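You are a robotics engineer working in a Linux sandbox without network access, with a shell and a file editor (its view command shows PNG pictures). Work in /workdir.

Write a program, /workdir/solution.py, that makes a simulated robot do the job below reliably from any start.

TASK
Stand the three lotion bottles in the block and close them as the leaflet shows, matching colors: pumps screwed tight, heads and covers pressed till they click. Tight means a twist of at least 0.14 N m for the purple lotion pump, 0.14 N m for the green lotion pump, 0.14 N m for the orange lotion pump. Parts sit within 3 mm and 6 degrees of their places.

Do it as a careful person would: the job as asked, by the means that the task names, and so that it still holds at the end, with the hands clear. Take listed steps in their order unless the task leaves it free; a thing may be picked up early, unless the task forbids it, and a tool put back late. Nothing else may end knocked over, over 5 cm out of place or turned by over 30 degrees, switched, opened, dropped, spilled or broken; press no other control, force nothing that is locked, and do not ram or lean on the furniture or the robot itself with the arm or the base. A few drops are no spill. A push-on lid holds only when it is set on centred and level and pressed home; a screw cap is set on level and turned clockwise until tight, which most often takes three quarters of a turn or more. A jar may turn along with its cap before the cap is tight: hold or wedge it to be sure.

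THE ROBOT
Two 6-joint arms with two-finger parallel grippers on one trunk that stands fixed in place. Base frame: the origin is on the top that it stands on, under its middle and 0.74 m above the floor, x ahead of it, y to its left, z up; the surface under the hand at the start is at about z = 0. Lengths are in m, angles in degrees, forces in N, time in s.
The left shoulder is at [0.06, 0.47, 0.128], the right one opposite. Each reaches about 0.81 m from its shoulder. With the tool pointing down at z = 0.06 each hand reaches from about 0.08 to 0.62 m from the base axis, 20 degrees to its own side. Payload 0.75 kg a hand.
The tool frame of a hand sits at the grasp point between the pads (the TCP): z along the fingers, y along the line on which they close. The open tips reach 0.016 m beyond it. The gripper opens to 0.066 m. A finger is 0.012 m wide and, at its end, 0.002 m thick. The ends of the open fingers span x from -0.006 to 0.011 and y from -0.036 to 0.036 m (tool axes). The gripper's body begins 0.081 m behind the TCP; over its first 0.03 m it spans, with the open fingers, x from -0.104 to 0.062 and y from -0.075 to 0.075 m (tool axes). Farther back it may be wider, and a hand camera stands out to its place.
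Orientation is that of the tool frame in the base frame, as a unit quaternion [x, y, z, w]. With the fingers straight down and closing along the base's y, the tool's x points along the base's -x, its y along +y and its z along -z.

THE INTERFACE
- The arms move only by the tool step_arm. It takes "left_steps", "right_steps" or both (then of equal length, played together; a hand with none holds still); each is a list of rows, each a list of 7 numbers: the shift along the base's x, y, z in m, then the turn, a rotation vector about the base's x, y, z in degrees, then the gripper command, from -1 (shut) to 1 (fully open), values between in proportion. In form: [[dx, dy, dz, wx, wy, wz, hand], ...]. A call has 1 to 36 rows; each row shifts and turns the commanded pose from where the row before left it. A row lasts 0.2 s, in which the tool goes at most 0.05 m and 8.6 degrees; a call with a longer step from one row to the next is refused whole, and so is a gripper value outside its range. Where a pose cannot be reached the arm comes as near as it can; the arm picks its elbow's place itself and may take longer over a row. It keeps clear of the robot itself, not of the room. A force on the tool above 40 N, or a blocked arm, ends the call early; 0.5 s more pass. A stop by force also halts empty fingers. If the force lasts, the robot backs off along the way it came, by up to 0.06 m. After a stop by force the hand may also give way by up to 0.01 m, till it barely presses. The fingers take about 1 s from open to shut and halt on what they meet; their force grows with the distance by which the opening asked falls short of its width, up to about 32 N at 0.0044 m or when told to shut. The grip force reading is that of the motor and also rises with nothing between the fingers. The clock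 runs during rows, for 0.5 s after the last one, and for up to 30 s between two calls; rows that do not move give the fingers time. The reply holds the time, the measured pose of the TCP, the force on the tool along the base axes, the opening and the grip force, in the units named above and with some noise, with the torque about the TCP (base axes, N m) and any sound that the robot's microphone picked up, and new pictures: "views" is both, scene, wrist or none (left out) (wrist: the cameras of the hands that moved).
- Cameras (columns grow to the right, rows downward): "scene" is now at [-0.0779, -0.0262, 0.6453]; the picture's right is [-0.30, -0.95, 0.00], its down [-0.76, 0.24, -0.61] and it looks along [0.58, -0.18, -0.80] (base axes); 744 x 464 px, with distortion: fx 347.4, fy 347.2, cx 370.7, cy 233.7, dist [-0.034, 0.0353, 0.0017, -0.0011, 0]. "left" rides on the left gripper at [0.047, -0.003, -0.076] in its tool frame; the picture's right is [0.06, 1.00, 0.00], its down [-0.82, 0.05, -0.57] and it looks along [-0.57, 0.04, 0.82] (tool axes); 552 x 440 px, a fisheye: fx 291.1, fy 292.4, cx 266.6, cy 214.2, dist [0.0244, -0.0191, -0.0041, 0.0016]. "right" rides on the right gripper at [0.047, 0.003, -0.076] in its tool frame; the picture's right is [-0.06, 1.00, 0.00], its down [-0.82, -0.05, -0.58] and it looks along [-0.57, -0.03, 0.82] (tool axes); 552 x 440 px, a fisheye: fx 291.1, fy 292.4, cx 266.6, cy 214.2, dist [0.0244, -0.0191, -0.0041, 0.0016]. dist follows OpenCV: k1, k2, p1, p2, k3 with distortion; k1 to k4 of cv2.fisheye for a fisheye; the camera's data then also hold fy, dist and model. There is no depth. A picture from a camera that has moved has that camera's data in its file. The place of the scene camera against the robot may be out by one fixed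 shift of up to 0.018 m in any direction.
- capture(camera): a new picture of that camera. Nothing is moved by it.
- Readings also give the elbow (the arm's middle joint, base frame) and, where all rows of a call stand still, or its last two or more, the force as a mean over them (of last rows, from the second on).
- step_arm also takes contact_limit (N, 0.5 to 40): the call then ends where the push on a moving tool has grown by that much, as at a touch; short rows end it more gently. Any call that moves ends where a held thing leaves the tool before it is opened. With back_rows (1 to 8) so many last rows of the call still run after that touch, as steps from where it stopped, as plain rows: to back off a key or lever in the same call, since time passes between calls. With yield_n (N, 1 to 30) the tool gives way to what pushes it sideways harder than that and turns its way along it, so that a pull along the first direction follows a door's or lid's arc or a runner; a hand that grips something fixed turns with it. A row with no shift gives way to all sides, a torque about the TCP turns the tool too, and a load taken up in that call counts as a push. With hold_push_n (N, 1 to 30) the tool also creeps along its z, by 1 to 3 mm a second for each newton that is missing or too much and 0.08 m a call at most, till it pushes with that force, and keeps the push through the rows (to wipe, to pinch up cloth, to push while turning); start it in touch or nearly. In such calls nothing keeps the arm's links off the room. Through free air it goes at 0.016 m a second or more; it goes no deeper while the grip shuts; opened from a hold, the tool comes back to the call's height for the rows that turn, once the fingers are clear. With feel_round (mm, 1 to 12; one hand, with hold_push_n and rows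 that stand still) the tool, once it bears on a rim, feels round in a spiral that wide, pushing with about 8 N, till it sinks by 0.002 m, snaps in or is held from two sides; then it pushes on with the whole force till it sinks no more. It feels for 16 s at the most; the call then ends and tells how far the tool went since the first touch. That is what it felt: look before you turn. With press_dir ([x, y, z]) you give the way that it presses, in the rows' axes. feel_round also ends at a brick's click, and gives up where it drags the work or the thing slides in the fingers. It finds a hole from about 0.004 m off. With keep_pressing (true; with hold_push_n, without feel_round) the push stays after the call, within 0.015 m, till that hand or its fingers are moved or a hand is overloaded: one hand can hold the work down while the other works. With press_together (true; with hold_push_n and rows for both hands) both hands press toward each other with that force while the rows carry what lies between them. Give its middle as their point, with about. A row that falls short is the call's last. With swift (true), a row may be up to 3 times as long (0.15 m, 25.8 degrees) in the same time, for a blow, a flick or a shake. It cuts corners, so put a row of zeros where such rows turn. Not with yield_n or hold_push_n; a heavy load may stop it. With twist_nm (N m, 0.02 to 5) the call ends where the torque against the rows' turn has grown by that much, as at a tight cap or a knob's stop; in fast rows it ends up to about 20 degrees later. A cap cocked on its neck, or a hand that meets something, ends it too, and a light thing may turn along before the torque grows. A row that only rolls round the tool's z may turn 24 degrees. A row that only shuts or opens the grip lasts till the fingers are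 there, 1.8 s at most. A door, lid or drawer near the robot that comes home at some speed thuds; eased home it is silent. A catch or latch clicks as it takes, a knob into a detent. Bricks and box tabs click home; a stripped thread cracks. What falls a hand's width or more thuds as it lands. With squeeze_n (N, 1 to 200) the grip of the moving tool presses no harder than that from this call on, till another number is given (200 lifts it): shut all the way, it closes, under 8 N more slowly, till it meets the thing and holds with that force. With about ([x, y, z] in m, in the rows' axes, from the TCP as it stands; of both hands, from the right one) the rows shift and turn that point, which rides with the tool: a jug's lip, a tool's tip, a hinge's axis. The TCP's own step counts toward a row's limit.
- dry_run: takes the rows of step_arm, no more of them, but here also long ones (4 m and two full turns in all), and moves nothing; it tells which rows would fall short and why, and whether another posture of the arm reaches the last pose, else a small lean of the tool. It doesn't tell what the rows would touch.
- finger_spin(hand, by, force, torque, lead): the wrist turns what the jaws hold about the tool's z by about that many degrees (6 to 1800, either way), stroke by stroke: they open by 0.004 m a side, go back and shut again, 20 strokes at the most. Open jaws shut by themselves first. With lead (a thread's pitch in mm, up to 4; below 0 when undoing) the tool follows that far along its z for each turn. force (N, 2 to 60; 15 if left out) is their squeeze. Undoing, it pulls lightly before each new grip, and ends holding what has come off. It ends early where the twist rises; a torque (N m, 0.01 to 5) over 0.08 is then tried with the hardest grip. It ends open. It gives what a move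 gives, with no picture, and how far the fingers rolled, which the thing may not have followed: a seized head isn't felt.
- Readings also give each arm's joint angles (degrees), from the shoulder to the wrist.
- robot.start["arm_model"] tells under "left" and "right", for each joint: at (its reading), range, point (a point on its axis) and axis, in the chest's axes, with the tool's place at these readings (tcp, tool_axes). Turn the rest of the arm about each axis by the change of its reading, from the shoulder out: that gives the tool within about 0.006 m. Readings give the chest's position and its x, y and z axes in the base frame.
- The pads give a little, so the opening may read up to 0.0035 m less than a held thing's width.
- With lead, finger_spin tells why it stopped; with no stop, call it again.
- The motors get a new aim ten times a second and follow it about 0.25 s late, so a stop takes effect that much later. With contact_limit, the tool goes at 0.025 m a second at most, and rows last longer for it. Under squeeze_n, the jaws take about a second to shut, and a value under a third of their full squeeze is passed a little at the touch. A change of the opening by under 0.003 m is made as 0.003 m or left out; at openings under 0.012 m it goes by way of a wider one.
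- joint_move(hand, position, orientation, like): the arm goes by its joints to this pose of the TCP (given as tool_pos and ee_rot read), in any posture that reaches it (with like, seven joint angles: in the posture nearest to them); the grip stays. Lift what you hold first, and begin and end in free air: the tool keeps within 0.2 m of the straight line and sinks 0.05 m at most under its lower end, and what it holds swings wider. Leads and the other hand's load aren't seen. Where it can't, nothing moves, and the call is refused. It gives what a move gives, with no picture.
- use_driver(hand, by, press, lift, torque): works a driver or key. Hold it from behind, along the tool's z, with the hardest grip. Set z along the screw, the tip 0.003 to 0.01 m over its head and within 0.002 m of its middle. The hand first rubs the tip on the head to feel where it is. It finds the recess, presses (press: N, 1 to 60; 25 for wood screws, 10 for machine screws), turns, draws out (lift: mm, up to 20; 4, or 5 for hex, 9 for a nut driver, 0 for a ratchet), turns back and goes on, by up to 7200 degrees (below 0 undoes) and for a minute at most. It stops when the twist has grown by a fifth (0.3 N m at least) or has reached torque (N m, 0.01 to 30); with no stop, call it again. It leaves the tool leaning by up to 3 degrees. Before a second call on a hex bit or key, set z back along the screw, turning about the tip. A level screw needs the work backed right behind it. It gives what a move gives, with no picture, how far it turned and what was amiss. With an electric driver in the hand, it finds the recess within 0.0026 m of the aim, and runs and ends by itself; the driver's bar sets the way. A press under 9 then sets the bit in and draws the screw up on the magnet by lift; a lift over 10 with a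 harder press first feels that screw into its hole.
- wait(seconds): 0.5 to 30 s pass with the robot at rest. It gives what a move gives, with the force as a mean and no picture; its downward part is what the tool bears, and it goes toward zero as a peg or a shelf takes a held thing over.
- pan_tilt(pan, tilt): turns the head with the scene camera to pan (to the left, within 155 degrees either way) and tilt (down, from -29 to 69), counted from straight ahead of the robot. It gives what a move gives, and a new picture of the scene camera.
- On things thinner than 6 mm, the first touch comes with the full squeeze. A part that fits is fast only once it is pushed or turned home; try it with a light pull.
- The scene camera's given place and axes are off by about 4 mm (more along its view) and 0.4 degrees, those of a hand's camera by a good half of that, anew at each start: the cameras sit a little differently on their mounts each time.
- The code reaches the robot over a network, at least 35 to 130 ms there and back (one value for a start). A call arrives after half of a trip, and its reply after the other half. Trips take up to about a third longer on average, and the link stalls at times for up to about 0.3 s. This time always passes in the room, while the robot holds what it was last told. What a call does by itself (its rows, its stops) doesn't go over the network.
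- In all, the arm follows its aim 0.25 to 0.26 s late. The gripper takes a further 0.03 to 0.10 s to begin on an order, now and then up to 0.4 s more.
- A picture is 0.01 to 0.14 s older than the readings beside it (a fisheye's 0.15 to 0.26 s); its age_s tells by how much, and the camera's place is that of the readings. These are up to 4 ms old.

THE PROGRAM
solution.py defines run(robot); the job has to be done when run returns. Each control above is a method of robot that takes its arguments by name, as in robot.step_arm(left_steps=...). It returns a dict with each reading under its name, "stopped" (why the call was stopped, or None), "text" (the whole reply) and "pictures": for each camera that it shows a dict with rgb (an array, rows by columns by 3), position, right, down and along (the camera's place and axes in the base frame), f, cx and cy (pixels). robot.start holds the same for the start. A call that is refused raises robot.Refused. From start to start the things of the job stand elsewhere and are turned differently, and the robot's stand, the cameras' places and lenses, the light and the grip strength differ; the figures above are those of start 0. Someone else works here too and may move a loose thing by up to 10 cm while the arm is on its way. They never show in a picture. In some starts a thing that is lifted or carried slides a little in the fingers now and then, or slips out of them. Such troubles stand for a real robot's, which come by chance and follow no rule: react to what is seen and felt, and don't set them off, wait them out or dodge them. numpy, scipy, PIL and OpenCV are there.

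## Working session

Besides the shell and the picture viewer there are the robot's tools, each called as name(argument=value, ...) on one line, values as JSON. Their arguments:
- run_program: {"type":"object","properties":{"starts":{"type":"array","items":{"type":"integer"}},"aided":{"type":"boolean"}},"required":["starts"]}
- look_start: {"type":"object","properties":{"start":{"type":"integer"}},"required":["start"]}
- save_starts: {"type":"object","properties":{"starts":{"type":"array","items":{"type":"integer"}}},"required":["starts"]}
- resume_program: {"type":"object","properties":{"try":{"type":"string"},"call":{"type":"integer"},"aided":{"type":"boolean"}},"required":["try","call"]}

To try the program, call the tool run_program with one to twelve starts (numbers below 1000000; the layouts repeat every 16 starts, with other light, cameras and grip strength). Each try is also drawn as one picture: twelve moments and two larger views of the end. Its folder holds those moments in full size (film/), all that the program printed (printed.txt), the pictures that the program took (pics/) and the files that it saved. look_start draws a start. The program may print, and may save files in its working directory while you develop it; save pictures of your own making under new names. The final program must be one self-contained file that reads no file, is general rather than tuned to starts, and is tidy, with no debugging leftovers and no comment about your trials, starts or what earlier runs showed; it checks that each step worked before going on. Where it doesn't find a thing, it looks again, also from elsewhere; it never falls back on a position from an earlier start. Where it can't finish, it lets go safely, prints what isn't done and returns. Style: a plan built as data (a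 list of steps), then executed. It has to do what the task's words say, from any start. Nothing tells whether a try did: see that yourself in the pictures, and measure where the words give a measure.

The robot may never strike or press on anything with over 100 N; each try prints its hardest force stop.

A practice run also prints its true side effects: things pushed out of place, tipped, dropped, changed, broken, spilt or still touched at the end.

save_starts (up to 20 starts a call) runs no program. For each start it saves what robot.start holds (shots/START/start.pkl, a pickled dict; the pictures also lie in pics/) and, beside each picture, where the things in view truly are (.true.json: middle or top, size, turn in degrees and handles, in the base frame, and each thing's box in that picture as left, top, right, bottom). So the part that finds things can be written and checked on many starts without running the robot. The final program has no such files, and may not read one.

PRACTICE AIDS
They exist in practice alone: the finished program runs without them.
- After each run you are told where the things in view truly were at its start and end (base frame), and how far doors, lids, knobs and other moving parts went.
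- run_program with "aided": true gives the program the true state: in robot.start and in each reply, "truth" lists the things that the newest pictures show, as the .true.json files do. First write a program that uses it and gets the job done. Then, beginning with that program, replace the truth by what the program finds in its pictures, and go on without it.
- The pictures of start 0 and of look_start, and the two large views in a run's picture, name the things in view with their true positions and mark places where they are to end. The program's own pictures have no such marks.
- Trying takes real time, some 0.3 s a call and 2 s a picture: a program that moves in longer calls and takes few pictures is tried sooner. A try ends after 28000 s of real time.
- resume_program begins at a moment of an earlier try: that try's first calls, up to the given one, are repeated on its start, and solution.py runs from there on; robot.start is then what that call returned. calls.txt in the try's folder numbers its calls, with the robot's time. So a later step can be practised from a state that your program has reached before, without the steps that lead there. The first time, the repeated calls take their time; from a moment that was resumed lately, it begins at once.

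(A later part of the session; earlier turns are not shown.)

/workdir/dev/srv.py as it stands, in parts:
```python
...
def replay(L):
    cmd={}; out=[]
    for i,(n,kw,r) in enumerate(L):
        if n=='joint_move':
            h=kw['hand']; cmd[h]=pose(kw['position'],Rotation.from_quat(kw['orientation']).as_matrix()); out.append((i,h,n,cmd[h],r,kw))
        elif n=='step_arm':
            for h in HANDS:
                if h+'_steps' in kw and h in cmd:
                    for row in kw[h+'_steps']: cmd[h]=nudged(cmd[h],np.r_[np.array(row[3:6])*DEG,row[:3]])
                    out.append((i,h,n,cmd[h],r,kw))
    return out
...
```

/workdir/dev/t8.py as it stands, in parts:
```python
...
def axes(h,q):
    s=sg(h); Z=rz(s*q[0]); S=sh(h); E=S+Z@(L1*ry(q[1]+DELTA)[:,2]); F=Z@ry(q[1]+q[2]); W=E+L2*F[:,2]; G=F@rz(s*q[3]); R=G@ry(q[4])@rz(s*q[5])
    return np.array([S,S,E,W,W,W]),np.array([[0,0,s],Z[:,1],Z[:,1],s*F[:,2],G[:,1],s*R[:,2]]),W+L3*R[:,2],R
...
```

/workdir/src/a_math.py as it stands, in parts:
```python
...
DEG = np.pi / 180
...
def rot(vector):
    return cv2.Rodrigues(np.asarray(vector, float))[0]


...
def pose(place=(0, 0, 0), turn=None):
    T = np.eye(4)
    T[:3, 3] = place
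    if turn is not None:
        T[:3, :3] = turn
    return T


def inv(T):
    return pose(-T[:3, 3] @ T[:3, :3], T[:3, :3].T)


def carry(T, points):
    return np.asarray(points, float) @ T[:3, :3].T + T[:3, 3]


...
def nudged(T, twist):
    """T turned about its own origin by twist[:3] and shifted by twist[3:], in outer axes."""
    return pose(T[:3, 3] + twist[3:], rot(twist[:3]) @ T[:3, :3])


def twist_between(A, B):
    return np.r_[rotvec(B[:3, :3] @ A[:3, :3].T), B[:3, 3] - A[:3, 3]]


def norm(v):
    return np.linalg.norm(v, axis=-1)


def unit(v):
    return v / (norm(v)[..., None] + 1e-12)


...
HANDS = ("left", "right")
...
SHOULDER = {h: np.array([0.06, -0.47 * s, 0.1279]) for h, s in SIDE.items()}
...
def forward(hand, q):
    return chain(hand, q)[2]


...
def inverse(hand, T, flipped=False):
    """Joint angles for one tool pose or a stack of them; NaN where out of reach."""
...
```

```bash
cd /workdir; cat > src/b_camera.py <<'EOF'

# ---------------------------------------------------------------- solids

@dataclass
class Solid:
    """A box, or a cylinder along its z, given by its pose and half sizes."""
    T: np.ndarray
    half: np.ndarray
    round: bool = False

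    def placed(self, T):
        return Solid(T @ self.T, self.half, self.round)

    def distance(self, points):
        p = np.abs((points - self.T[:3, 3]) @ self.T[:3, :3])
        if self.round:
            d = np.stack([np.hypot(p[..., 0], p[..., 1]) - self.half[0], p[..., 2] - self.half[2]], -1)
        else:
            d = p - self.half
        return norm(np.maximum(d, 0)) + np.minimum(d.max(-1), 0)

    def hides(self, eye, points):
        """Which sight lines from the eye to the points pass through the solid."""
        a = (eye - self.T[:3, 3]) @ self.T[:3, :3]
        d = (points - eye) @ self.T[:3, :3] + 1e-12
        half = self.half - 0.0004
        near, far = (-half * np.sign(d) - a) / d, (half * np.sign(d) - a) / d
        if self.round:
            square = (d[:, :2] ** 2).sum(1)
            middle = -d[:, :2] @ a[:2] / square
            reach = middle ** 2 - (a[:2] @ a[:2] - half[0] ** 2) / square
            reach = np.sign(reach) * np.sqrt(np.abs(reach))
            near[:, :2], far[:, :2] = (middle - reach)[:, None], (middle + reach)[:, None]
        near, far = near.max(1), far.min(1)
        return (near < far) & (far > 0) & (near < 1)


def box(middle, half):
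    return Solid(pose(middle), np.array(half, float))


def cylinder(radius, low, high):
    return Solid(pose((0, 0, (low + high) / 2)), np.array([radius, radius, (high - low) / 2]), True)


def in_reach(solids, middle, radius):
    return [s for s in solids if s.distance(middle) < radius]


# ---------------------------------------------------------------- pictures

COLOURS = ("purple", "green", "orange")
HUES = {"purple": (266, 22, 0.20, 0.34), "green": (140, 28, 0.18, 0.32), "orange": (27, 13, 0.50, 0.64)}
FINGER_SECTIONS = ((0.016, -0.002, 0.008, 0.0, 0.003), (0.0, -0.006, 0.011, 0.001, 0.010),
                   (-0.025, -0.016, 0.018, 0.003, 0.021), (-0.040, -0.022, 0.022, 0.004, 0.026),
                   (-0.048, -0.026, 0.029, 0.005, 0.028), (-0.058, -0.027, 0.026, 0.005, 0.029),
                   (-0.075, -0.026, 0.022, 0.005, 0.040))


def sample(image, uv):
    """Bilinear lookup at an array of pixel positions."""
    flat = uv.reshape(-1, 2).astype(np.float32)
    padded = np.vstack([flat, np.zeros((256 - len(flat) % 256, 2), np.float32)]).reshape(-1, 256, 2)
    values = cv2.remap(image, padded, None, cv2.INTER_LINEAR, borderMode=cv2.BORDER_REPLICATE)
    return values.reshape((-1,) + image.shape[2:])[:len(flat)].reshape(uv.shape[:-1] + image.shape[2:])


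def ramp(value, low, high):
    return np.clip((value - low) / (high - low), 0, 1)


class View:
    """A picture with its lens and the camera's pose T."""

    def __init__(self, camera, picture, q=None):
        self.camera, self.q = camera, q
        self.fisheye, self.dist = picture["model"] == "fisheye", picture["dist"]
        self.focal = np.array([picture["f"], picture["fy"]])
        self.centre = np.array([picture["cx"], picture["cy"]])
        u, _, vt = np.linalg.svd(np.array([picture["right"], picture["down"], picture["along"]], float).T)
        self.T = self.read = pose(picture["position"], u @ vt)
        self.image = cv2.GaussianBlur(picture["rgb"].astype(np.float32), (0, 0), 0.7)
        self.usable = np.zeros(self.image.shape[:2], bool)
        self.usable[4:-4, 4:-4] = True
        if self.fisheye:
            rows, columns = np.indices(self.usable.shape)
            self.usable &= np.hypot(columns - self.centre[0], rows - self.centre[1]) < 1.04 * self.focal[0]
        self.framed = self.usable.copy()

    @property
    def eye(self):
        return self.T[:3, 3]

    def lens(self, p):
        """Pixels of points given in the camera's axes."""
        d = self.dist
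        if self.fisheye:
            r = np.hypot(p[..., 0], p[..., 1]) + 1e-12
            angle = np.arctan2(r, p[..., 2])
            a2 = np.minimum(angle * angle, 2.0)
            xy = p[..., :2] * (angle * (1 + a2 * (d[0] + a2 * (d[1] + a2 * (d[2] + a2 * d[3])))) / r)[..., None]
        else:
            xy = np.clip(p[..., :2] / np.maximum(p[..., 2:], 1e-6), -3, 3)
            r2 = (xy * xy).sum(-1, keepdims=True)
            skew = np.array([d[3], d[2]])
            xy = xy * (1 + r2 * (d[0] + r2 * (d[1] + r2 * d[4])) + 2 * (xy @ skew)[..., None]) + r2 * skew
        return xy * self.focal + self.centre

    def project(self, points):
        return self.lens((points - self.eye) @ self.T[:3, :3])

    def pixels_per_metre(self, point):
        return self.focal[0] / norm(point - self.eye)

    def at(self, image, uv):
        rows, columns = image.shape[:2]
        return image[np.clip(uv[..., 1] + 0.5, 0, rows - 1).astype(int),
                     np.clip(uv[..., 0] + 0.5, 0, columns - 1).astype(int)]

    def sees(self, points, solids=()):
        seen = self.at(self.usable, self.project(points))
        for solid in solids:
            seen &= ~solid.hides(self.eye, points)
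        return seen

    def gradient(self, points, normals):
        """How far each point's image moves along its image normal per metre of shift."""
        moved = self.project(points[:, None] + 1e-5 * np.eye(3)) - self.project(points)[:, None]
        return (moved * normals[:, None]).sum(2) / 1e-5

    def mask_fingers(self, tool, width):
        mask = np.zeros(self.usable.shape, np.uint8)
        for side in (-1, 1):
            rings = np.array([[[x, side * (width / 2 + y), z] for x in np.linspace(x0, x1, 5) for y in (y0, y1)]
                              for z, x0, x1, y0, y1 in FINGER_SECTIONS])
            uv = self.project(carry(tool, rings)).astype(np.int32)
            for pair in zip(uv, uv[1:]):
                cv2.fillConvexPoly(mask, cv2.convexHull(np.vstack(pair)), 1)
        gap = cv2.distanceTransform(1 - mask, cv2.DIST_L2, 3)
        dark = cv2.dilate(((self.image.max(2) < 60) & (gap < 22)).astype(np.uint8), np.ones((5, 5)))
        self.usable = self.framed & (gap > 5) & (dark == 0)

    def find_colours(self, white):
        """Per pixel and colour: how surely it belongs to a thing of that colour, 0 to 255."""
        hue, saturation, value = cv2.split(cv2.cvtColor(self.image / white.astype(np.float32), cv2.COLOR_RGB2HSV))
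        saturation = saturation * value / (value + 8)
        self.tint = {}
        for colour, (middle, span, low, high) in HUES.items():
            fit = ramp(np.abs(hue - middle), span + 10, span) * ramp(saturation, low, high)
            self.tint[colour] = (255 * fit).astype(np.uint8)

    def tint_at(self, colour, uv):
        return sample(self.tint[colour], uv) / 255.0


def edge_offsets(view, uv, normals, reach, weigh):
    """The strongest edge on each search line: its offset in pixels and its strength."""
    steps = np.arange(-reach - 1, reach + 1.01, 0.5)
    line = uv[:, None] + steps[:, None] * normals[:, None]
    along = 1.2 * normals[:, None, ::-1] * [1, -1]
    profile = (sample(view.image, line - along) + sample(view.image, line) + sample(view.image, line + along)) / 3
    change, steps, line = profile[:, 2:] - profile[:, :-2], steps[1:-1], line[:, 1:-1]
    size = norm(change) / np.sqrt(3)
    score = np.zeros_like(size)
    score[:, 1:-1] = (size[:, 1:-1] >= size[:, :-2]) & (size[:, 1:-1] > size[:, 2:])
    score *= weigh(line, change, size) * np.exp(-0.5 * (steps / (0.8 * reach)) ** 2)
    rows, best = np.arange(len(uv)), np.clip(score.argmax(1), 1, len(steps) - 2)
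    a, b, c = (size[rows, best + k] for k in (-1, 0, 1))
    offsets = steps[best] + 0.5 * np.clip(0.5 * (a - c) / (a - 2 * b + c - 1e-9), -0.5, 0.5)
    return offsets, score[rows, best] * np.exp(0.5 * (steps[best] / (0.8 * reach)) ** 2)

EOF
cat > src/c_fixtures.py <<'EOF'

# ---------------------------------------------------------------- block, board, rack and leaflet

BOARD_TOP, BOARD_HALF = 0.010, (0.1592, 0.3292)
POCKET_FLOOR, POCKET_TOP, POCKET_INNER, POCKET_OUTER = 0.0207, 0.0445, 0.02175, 0.0296
POCKETS = {colour: np.array([0.0082, y, POCKET_FLOOR]) for colour, y in zip(COLOURS, (0.085, 0.0, -0.085))}
PATCH_X, PATCH_HALF = -0.0358, (0.009, 0.026)
RACK_TOP = 0.0766
LEAFLET = pose(turn=rot(Y * 20 * DEG)) @ pose((0, 0, 0.141))


def outline_edges(T, half, step, polarity, far_side_only=False):
    """Samples of a rectangle's edges: point, tangent, outward, polarity (+1: brighter outside), flag."""
    rows = []
    for axis, sign in itertools.product((0, 1), (-1, 1)):
        out, tangent = sign * T[:3, axis], T[:3, 1 - axis]
        n = max(2, round(2 * half[1 - axis] / step))
        for s in (np.arange(n) + 0.5) / n * 2 - 1:
            point = T[:3, 3] + out * half[axis] + tangent * s * (half[1 - axis] - 0.002)
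            rows.append([*point, *tangent, *out, polarity, far_side_only])
    return np.array(rows, float)


def block_model():
    edges = [outline_edges(pose((0, 0, POCKET_FLOOR)), (0.0496, 0.1318), 0.008, 0)]
    solids = [box((0, 0, 0.015), (0.0496, 0.1318, 0.0057))]
    wall, rise = (POCKET_OUTER - POCKET_INNER) / 2, (POCKET_TOP - POCKET_FLOOR) / 2
    for floor in POCKETS.values():
        edges += [outline_edges(pose(floor + 2 * rise * Z), [POCKET_OUTER] * 2, 0.005, 1, True),
                  outline_edges(pose(floor), [POCKET_OUTER] * 2, 0.005, 1),
                  outline_edges(pose(floor), [POCKET_INNER] * 2, 0.005, -1),
                  outline_edges(pose((PATCH_X, *floor[1:])), PATCH_HALF, 0.005, 0)]
        for way in (X, -X, Y, -Y):
            half = np.where(way != 0, wall, [POCKET_OUTER, POCKET_OUTER, rise])
            solids.append(box(floor + way * (POCKET_INNER + wall) + rise * Z, half))
    return np.vstack(edges), solids


FIXTURES = {
    "block": block_model(),
    "board": (outline_edges(pose((0, 0, BOARD_TOP)), BOARD_HALF, 0.012, -1),
              [box((0, 0, 0), (*BOARD_HALF, BOARD_TOP))]),
    "rack": (np.vstack([outline_edges(pose((0, 0, RACK_TOP)), (0.115, 0.022), 0.008, 0),
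                        outline_edges(pose((0, 0, BOARD_TOP + 0.002)), (0.115, 0.030), 0.012, 0)]),
             [box((0, 0, RACK_TOP - 0.002), (0.115, 0.022, 0.002)), box((0, 0, 0.011), (0.115, 0.030, 0.0015)),
              box((0.1135, 0, 0.043), (0.002, 0.022, 0.033)), box((-0.1135, 0, 0.043), (0.002, 0.022, 0.033))]),
    "leaflet": (outline_edges(LEAFLET @ pose(turn=rot(Y * 90 * DEG)), (0.141, 0.21), 0.03, -1),
                [Solid(LEAFLET @ pose((0.02, 0, 0)), np.array([0.022, 0.21, 0.143]))]),
}


def flat_pose(place):
    return pose((place[0], place[1], 0), rot(Z * place[2]))


def place_edges(edges, T):
    turned = (edges[:, :9].reshape(-1, 3, 3) @ T[:3, :3].T).reshape(-1, 9)
    return np.c_[turned[:, :3] + T[:3, 3], turned[:, 3:], edges[:, 9:]]


def image_normals(view, edges):
    uv = view.project(edges[:, :3])
    normals = unit(view.project(edges[:, :3] + 5e-4 * edges[:, 3:6]) - uv)[:, ::-1] * [-1, 1]
    outward = view.project(edges[:, :3] + 5e-4 * edges[:, 6:9]) - uv
    return uv, normals * np.where((outward * normals).sum(1) < 0, -1, 1)[:, None]


def edge_maps(view, size, bins=16):
    """Per direction of rising brightness: how near each pixel is to such an edge."""
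    grey = np.sqrt(view.image.mean(2))
    gx, gy = cv2.Sobel(grey, -1, 1, 0) / 8, cv2.Sobel(grey, -1, 0, 1) / 8
    strength, angle = np.minimum(np.hypot(gx, gy) / 0.35, 1) * view.usable, np.arctan2(gy, gx)
    maps = []
    for k in range(bins):
        near = (strength * np.maximum(np.cos(angle - 2 * np.pi * k / bins), 0) ** 12).astype(np.float32)
        near = cv2.GaussianBlur(cv2.dilate(near, np.ones((size, size))), (0, 0), size / 2)
        maps.append((near - 0.6 * cv2.blur(near, (41, 41))) * view.usable)
    return np.array(maps)


def edge_support(view, maps, uv, normals, polarity):
    bins = len(maps)
    k = np.round(np.arctan2(normals[..., 1], normals[..., 0]) * bins / (2 * np.pi)).astype(int)
    rows = np.clip(uv[..., 1] + 0.5, 0, maps.shape[1] - 1).astype(int)
    columns = np.clip(uv[..., 0] + 0.5, 0, maps.shape[2] - 1).astype(int)
    rising, falling = maps[k % bins, rows, columns], maps[(k + bins // 2) % bins, rows, columns]
    return np.where(polarity > 0, rising, np.where(polarity < 0, falling, np.maximum(rising, falling)))


def search_fixture(view, name, taken=()):
    """The likeliest places (x, y, yaw) of a fixture in an overview picture, best first."""
    cell, margin = 0.005, 80
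    xs, ys = np.arange(0.1, 0.62, cell), np.arange(-0.45, 0.45, cell)
    grid = np.stack(np.meshgrid(xs[0] + cell * np.arange(-margin, len(xs) + margin),
                                ys[0] + cell * np.arange(-margin, len(ys) + margin), indexing="ij"), -1)
    maps, edges, cache = edge_maps(view, 3), FIXTURES[name][0][::2], {}

    def level(z):
        return np.dstack([grid, np.full(grid.shape[:2], z)])

    def support(z, turn, polarity):
        if (z, turn, polarity) not in cache:
            out = rot(Z * turn * np.pi / 12) @ X
            rows = np.tile([0, 0, 0, *np.cross(Z, out), *out], (grid.size // 2, 1))
            rows[:, :3] = level(z).reshape(-1, 3)
            found = edge_support(view, maps, *image_normals(view, rows), polarity)
            found *= view.sees(rows[:, :3], taken)
            cache[z, turn, polarity] = found.reshape(grid.shape[:2]).astype(np.float32)
        return cache[z, turn, polarity]

    def window(image, offset):
        i, j = np.round(offset[:2] / cell).astype(int) + margin
        return image[i:i + len(xs), j:j + len(ys)]

    if name == "leaflet":
        edges = edges[np.abs(edges[:, 5]) < 0.1]
    patches = {c: view.tint_at(c, view.project(level(POCKET_FLOOR))) for c in COLOURS if name == "block"}
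    yaws = np.arange(*{"block": (-180, 180, 3), "leaflet": (-40, 40, 2)}.get(name, (-90, 90, 2))) * DEG
    scores = np.zeros((len(yaws), len(xs), len(ys)), np.float32)
    for score, yaw in zip(scores, yaws):
        T = flat_pose((0, 0, yaw))
        for e in place_edges(edges, T):
            turn = round(np.arctan2(e[7], e[6]) * 12 / np.pi) % 24
            score += window(support(round(e[2], 3), turn, e[9]), e) / len(edges)
        for colour, along in itertools.product(patches, (-0.018, 0, 0.018)):
            score += window(patches[colour], carry(T, [PATCH_X, POCKETS[colour][1] + along, 0])) / 25
    places = []
    for _ in range(5):
        k, i, j = np.unravel_index(scores.argmax(), scores.shape)
        places.append(np.array([xs[i], ys[j], yaws[k]]))
        scores[max(k - 2, 0):k + 3, max(i - 2, 0):i + 3, max(j - 2, 0):j + 3] = -1
    return places


class Calibration:
    """A Kalman filter over the arms' errors and the fixtures' places, fed by edges in pictures.

    Per arm: six joint offsets, a twist of its base and a twist of its camera's mount."""

    ARM = np.r_[np.array([1.5, 1, 1, 4, 3, 4]) * DEG, [0.5 * DEG] * 3, 0.008, 0.008, 0.004,
                [0.25 * DEG] * 3, [0.0025] * 3]
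    STRAY = {True: np.repeat([0.08 * DEG, 0.0004], 3), False: np.repeat([1.0 * DEG, 0.014], 3)}
    START = {"left": 0, "right": 18, **{name: 36 + 3 * i for i, name in enumerate(FIXTURES)}}

    def __init__(self):
        self.x = np.zeros(36 + 3 * len(FIXTURES))
        self.P = np.diag(np.r_[self.ARM, self.ARM, np.ones(3 * len(FIXTURES))] ** 2)
        self.found = []
        self.white = {}

    def errors(self, hand, x=None):
        return (self.x if x is None else x)[self.START[hand]:][:18].reshape(3, 6)

    def base(self, hand, x=None):
        return nudged(pose(SHOULDER[hand]), self.errors(hand, x)[1]) @ pose(-SHOULDER[hand])

    def tool(self, hand, q, x=None):
        return self.base(hand, x) @ forward(hand, q + self.errors(hand, x)[0])

    def joints(self, hand, T):
        return inverse(hand, inv(self.base(hand)) @ T) - self.errors(hand)[0]

    def camera(self, view, x=None):
        if view.camera not in HANDS:
            return view.read
        mount = nudged(np.eye(4), self.errors(view.camera, x)[2])
        return self.tool(view.camera, view.q, x) @ mount @ inv(forward(view.camera, view.q)) @ view.read

    def place(self, name, x=None):
        return flat_pose((self.x if x is None else x)[self.START[name]:])

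    def put(self, name, place):
        i = slice(self.START[name], self.START[name] + 3)
        self.x[i], self.P[i], self.P[:, i] = place, 0, 0
        self.P[i, i] = np.diag([0.01, 0.01, 3 * DEG]) ** 2
        self.found = [n for n in self.found if n != name] + [name]

    def loosen(self, name, shift, turn):
        i = slice(self.START[name], self.START[name] + 3)
        self.P[i, i] += np.diag([shift, shift, turn]) ** 2

    def solids(self, names=None, x=None):
        return [s.placed(self.place(n, x)) for n in self.found if names is None or n in names
                for s in FIXTURES[n][1]]

    def visible_edges(self, view, x, others):
        """Edge samples in view; the last column holds their fixture's index in the state."""
        names = [n for n in self.found if n != "leaflet"]
        edges = np.vstack([np.insert(place_edges(FIXTURES[n][0], self.place(n, x)), 11, self.START[n], 1)
                           for n in names])
        facing = ((edges[:, :3] - view.eye) * edges[:, 6:9]).sum(1) < 0
        edges = edges[view.sees(edges[:, :3]) & ~(facing & (edges[:, 10] > 0))]
        return edges[view.sees(edges[:, :3], self.solids(names, x) + list(others))]

    def camera_jacobian(self, view, x):
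        """Twist of the camera per unit of each state and of the picture's own stray twist."""
        J = np.c_[np.zeros((6, len(self.x))), np.eye(6)]
        if view.camera in HANDS:
            T = self.camera(view, x)
            for i in self.START[view.camera] + np.arange(18):
                J[:, i] = twist_between(T, self.camera(view, x + 1e-5 * (np.arange(len(x)) == i))) / 1e-5
        return J

    def guesses(self, view, others):
        """Twists of a poorly known camera under which the fixtures' edges line up best."""
        edges = self.visible_edges(view, self.x, others)[::2]
        steps = np.arange(-10.5, 10.6, 1.5) * DEG
        turns = np.array([w for w in itertools.product(steps, repeat=3) if norm(np.array(w)) < 11 * DEG])
        R = Rotation.from_rotvec(turns).as_matrix()
        pivot = carry(view.T, [0, 0.08, -0.07])
        eyes = pivot + R @ (view.eye - pivot)
        uv = view.lens((edges[:, :3] - eyes[:, None]) @ (R @ view.T[:3, :3]))
        normals = image_normals(view, edges)[1]
        scores = edge_support(view, edge_maps(view, 5), uv, normals, edges[:, 9]).sum(1)
        for _ in range(4):
            i = scores.argmax()
            scores[norm(turns - turns[i]) < 2.7 * DEG] = -np.inf
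            yield np.r_[turns[i], eyes[i] - view.eye]

    def align(self, view, guess, reaches, others):
        """Iterated update from one picture: state, covariance, edges and whether each was met."""
        n = len(self.x)
        prior = np.r_[self.x, np.zeros(6)]
        weight = np.diag(np.r_[np.zeros(n), self.STRAY[view.camera in HANDS] ** -2])
        weight[:n, :n] = np.linalg.inv(self.P)
        x, H, met = np.r_[self.x, guess], weight, np.zeros(0, bool)
        for reach in reaches:
            view.T = nudged(self.camera(view, x), x[n:])
            edges = self.visible_edges(view, x, others)
            if len(edges) < 12:
                return prior, self.P, edges, np.zeros(len(edges), bool)

            def weigh(line, change, size):
                wrong = change.sum(2) * edges[:, 9:10] < 0
                return np.minimum(size * np.where(wrong, 0.1, 1), 25) * view.at(view.usable, line)

            uv, normals = image_normals(view, edges)
            offsets, strength = edge_offsets(view, uv, normals, reach, weigh)
            g, index = view.gradient(edges[:, :3], normals), edges[:, 11].astype(int)
            J = -np.c_[np.cross(edges[:, :3] - view.eye, g), g] @ self.camera_jacobian(view, x)
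            rows = np.arange(len(edges))
            J[rows, index], J[rows, index + 1] = g[:, 0], g[:, 1]
            J[rows, index + 2] = g[:, 1] * (edges[:, 0] - x[index]) - g[:, 0] * (edges[:, 1] - x[index + 1])
            step = np.zeros(n + 6)
            for _ in range(3):
                miss = offsets - J @ step
                w = (strength > 4) * np.minimum(strength / 15, 1) / (1 + (miss / (0.3 * reach)) ** 2) ** 2
                w = w / (0.6 * reach) ** 2
                H = J.T @ (J * w[:, None]) + weight
                step += np.linalg.solve(H, J.T @ (w * miss) - weight @ (x + step - prior))
            x, met = x + step, (strength > 4) & (np.abs(offsets - J @ step) < 1)
        view.T = nudged(self.camera(view, x), x[n:])
        return x, np.linalg.inv(H)[:n, :n], edges, met

    def update(self, view, others=(), keep=True):
        """Sets the view's pose from the fixtures in it. Returns the share of edges met, per fixture."""
        view.T = self.camera(view)
        J = self.camera_jacobian(view, self.x)[:, :len(self.x)]
        doubt = np.sqrt(np.trace((J @ self.P @ J.T)[:3, :3]))
        if doubt > 1.2 * DEG and len(self.visible_edges(view, self.x, others)) > 24:
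            tries = [self.align(view, g, (8, 6, 4, 3, 2, 2), others) for g in list(self.guesses(view, others))]
        else:
            wide = view.camera not in HANDS or doubt > 0.4 * DEG
            tries = [self.align(view, np.zeros(6), (8, 6, 4, 3, 2, 2) if wide else (4, 3, 2), others)]
        x, P, edges, met = max(tries, key=lambda t: t[3].sum())
        view.aligned = met.sum() >= 30 and met.mean() > 0.4
        view.T = nudged(self.camera(view, x), x[-6:]) if view.aligned else self.camera(view)
        if view.aligned and keep:
            self.x, self.P = x[:-6], (P + P.T) / 2
        return {n: met[edges[:, 11] == self.START[n]] for n in self.found}

    def balance(self, view):
        """Finds the view's colours, taking the board as white."""
        pixels = view.image[::4, ::4][view.usable[::4, ::4]]
        if "board" in self.found:
            grid = np.array(list(itertools.product(np.linspace(-1, 1, 20), np.linspace(-1, 1, 40), [0])))
            points = carry(self.place("board"), grid * [*BOARD_HALF, 0] * 0.95 + BOARD_TOP * Z)
            pixels = sample(view.image, view.project(points[view.sees(points)]))
        pixels = pixels[(pixels.min(1) > 90) & (pixels.max(1) < 250) & (pixels.min(1) > 0.7 * pixels.max(1))]
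        if len(pixels) > 60:
            self.white[view.camera] = np.median(pixels / pixels.mean(1, keepdims=True), 0)
        view.find_colours(self.white.get(view.camera, np.ones(3)))

    def find_fixture(self, view, name):
        """Searches the overview for a fixture; the candidate whose edges are met best wins."""
        taken = self.solids([n for n in self.found if n not in (name, "board")])
        x, P, T, best = self.x.copy(), self.P.copy(), view.T, None
        for place in search_fixture(view, name, taken):
            self.x, self.P = x.copy(), P.copy()
            self.put(name, place)
            if name == "leaflet":
                return True
            met = self.update(view)[name]
            if view.aligned and (best is None or met.sum() > 1.1 * best[0]):
                best = met.sum(), self.x, self.P, view.T
        _, self.x, self.P, view.T = best or (0, x, P, T)
        if best is None:
            self.found.remove(name)
        return best is not None

EOF
cat > dev/lib.py <<'EOF'
import sys,os,pickle,json,time,glob
for f in sorted(glob.glob('/workdir/src/[a-f]_*.py')): exec(compile(open(f).read(),f,'exec'),globals())
np.set_printoptions(precision=2,suppress=True,linewidth=200)
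def draw_edges(v,cal,scale=1.5):
    a=cv2.resize(v.image[:,:,::-1].astype(np.uint8),None,fx=scale,fy=scale,interpolation=cv2.INTER_CUBIC)
    for n in cal.found:
        E=place_edges(FIXTURES[n][0],cal.place(n)); E=E[v.sees(E[:,:3],cal.solids(['block','rack']))]
        for u in (v.project(E[:,:3])+.5)*scale: cv2.circle(a,(int(u[0]),int(u[1])),1,(0,0,255),-1)
    return a
EOF
cat > dev/t14.py <<'EOF'
from lib import *
ims=[]
for s in (0,2,13):
    L=pickle.load(open(f'../runs/004_start{s}/log.pkl','rb')); pic=[r['pictures']['scene'] for n,kw,r,c in L if 'scene' in r.get('pictures',{})][-1]
    v=View('scene',pic); cal=Calibration(); cal.balance(v); t=time.time()
    for n in FIXTURES:
        ok=cal.find_fixture(v,n); print(s,n,ok,cal.x[cal.START[n]:][:3]*[1e3,1e3,1/DEG],round(time.time()-t,1))
    print({k:(m.sum(),len(m)) for k,m in cal.update(v).items()}); ims.append(draw_edges(v,cal,1.1))
    for n,kw,r,c in L:
        for h in HANDS:
            if n=='step_arm' and h in r['pictures']:
                q=inverse(h,pose(r[h+'_tool_pos'],Rotation.from_quat(r[h+'_ee_rot']).as_matrix())); w=View(h,r['pictures'][h],q); t=time.time()
                w.T=cal.camera(w); w.mask_fingers(cal.tool(h,q),r[h+'_gripper_width']); m=cal.update(w); print(h[0],int(w.aligned),'%d/%d'%(sum(a.sum() for a in m.values()),sum(len(a) for a in m.values())),end=' | ')
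    print(); print(cal.errors('left')[0]/DEG,cal.errors('right')[0]/DEG,cal.x[36:].reshape(-1,3)*[1e3,1e3,1/DEG],time.time()-t)
a=draw_edges(w,cal,1); a[~w.usable]//=2; a[~w.usable,0]+=60; ims.append(cv2.resize(a,ims[0].shape[1::-1]))
cv2.imwrite('../tmp/m1.png',np.vstack([np.hstack(ims[:2]),np.hstack(ims[2:])]))
EOF
cd dev; python3 t14.py
```

```text
0 block True [353.99  -5.56   0.15] 5.4
0 board True [333.34  -5.71   0.16] 10.6
0 rack True [ 344.25 -205.18    0.12] 20.6
0 leaflet True [515.  50.   0.] 24.3
{'block': (np.int64(309), 349), 'board': (np.int64(153), 159), 'rack': (np.int64(83), 93), 'leaflet': (np.int64(0), 0)}
l 1 393/403 | l 1 354/391 | l 1 448/485 | l 1 326/336 | l 1 386/460 | l 1 323/366 | l 1 412/513 | l 1 358/476 | l 1 500/531 | l 1 317/326 | l 1 294/296 | l 1 323/406 | l 1 309/327 | l 1 376/480 | l 1 460/495 | l 1 460/491 | l 0 146/420 | l 1 461/485 | l 1 351/373 | l 1 370/437 | l 1 196/201 | l 1 369/380 | r 1 463/472 | r 1 357/369 | r 1 250/304 | r 1 330/371 | r 1 363/415 | r 1 345/375 | r 1 434/452 | r 1 344/395 | r 1 428/447 | r 1 336/384 | r 1 351/392 | r 1 332/386 | r 1 388/425 | r 1 322/333 | r 1 436/451 | r 1 228/262 | r 1 407/419 | r 1 326/408 | r 1 297/365 | r 1 429/480 | r 1 389/427 | r 1 218/228 | 
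[-1.7   0.01 -0.75  6.26  1.46  0.29] [ 1.18  0.42 -0.44 -3.95 -0.86  0.4 ] [[ 350.38   -8.79    0.09]
 [ 330.29   -8.57    0.12]
 [ 340.9  -208.85    0.08]
 [ 515.     50.      0.  ]] 0.04200243949890137
2 block True [345.26  90.89   0.14] 4.8
2 board True [324.55  90.84   0.17] 10.2
2 rack True [ 335.18 -109.07    0.33] 20.1
2 leaflet True [500. 130.   0.] 23.7
{'block': (np.int64(314), 346), 'board': (np.int64(148), 159), 'rack': (np.int64(91), 93), 'leaflet': (np.int64(0), 0)}
l 1 318/340 | l 1 419/453 | l 1 381/426 | l 1 389/449 | l 1 312/356 | l 1 315/323 | l 1 448/475 | l 1 300/307 | l 1 382/404 | l 1 344/370 | l 0 106/446 | l 1 368/395 | l 1 356/377 | l 1 401/424 | l 0 98/495 | l 1 434/464 | l 1 302/332 | l 1 330/363 | l 1 295/335 | l 1 449/469 | l 1 225/249 | l 1 440/466 | l 1 324/352 | l 1 232/284 | r 1 410/426 | r 1 343/450 | r 1 293/310 | r 1 341/362 | r 1 292/316 | r 1 302/322 | r 1 253/296 | r 1 325/387 | r 1 258/293 | r 1 378/426 | r 1 381/436 | r 1 347/437 | r 1 311/412 | r 1 226/322 | r 1 361/458 | r 1 346/469 | r 1 398/438 | r 1 220/241 | r 1 319/375 | r 1 242/306 | r 1 297/337 | r 1 294/350 | r 1 410/516 | 
[-0.1  -0.16  0.29  0.7  -2.14 -0.43] [ 0.14  0.02  0.05 -0.86  1.71  4.69] [[ 344.83   89.59   -0.1 ]
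 [ 324.76   89.38   -0.11]
 [ 334.6  -110.45   -0.08]
 [ 500.    130.      0.  ]] 0.04696917533874512
13 block True [321.94  75.03   0.8 ] 4.8
13 board True [330.02  90.12   0.09] 9.9
13 rack True [ 340.04 -109.77    0.21] 19.8
13 leaflet True [510. 130.   0.] 23.4
{'block': (np.int64(350), 357), 'board': (np.int64(147), 159), 'rack': (np.int64(90), 93), 'leaflet': (np.int64(0), 0)}
l 1 288/292 | l 1 435/453 | l 1 405/462 | l 1 413/420 | l 1 388/400 | l 1 300/342 | l 1 384/471 | l 1 419/424 | l 1 320/331 | l 1 317/330 | l 1 377/390 | l 1 392/404 | l 1 148/326 | l 1 302/326 | l 1 396/421 | l 1 403/449 | l 1 231/257 | l 1 420/479 | l 1 428/456 | l 1 354/399 | l 1 427/457 | l 1 385/455 | l 1 345/358 | l 1 372/407 | r 1 316/347 | r 1 394/475 | r 1 384/477 | r 1 233/271 | r 1 285/365 | r 1 257/354 | r 1 279/307 | r 1 358/391 | r 1 370/447 | r 1 174/192 | r 1 347/402 | r 1 293/336 | r 1 260/306 | r 1 305/413 | r 1 398/441 | r 1 303/316 | r 1 314/332 | r 1 348/393 | r 1 270/308 | r 1 212/247 | r 1 341/355 | r 1 310/353 | r 1 203/231 | 
[ 0.98 -0.59 -0.32 -2.89 -2.67  1.52] [-1.01 -0.29 -0.27  3.74  1.85  1.3 ] [[ 319.28   75.52    0.62]
 [ 329.27   90.35   -0.17]
 [ 338.92 -109.67   -0.16]
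 [ 510.    130.      0.  ]] 0.04431653022766113
```

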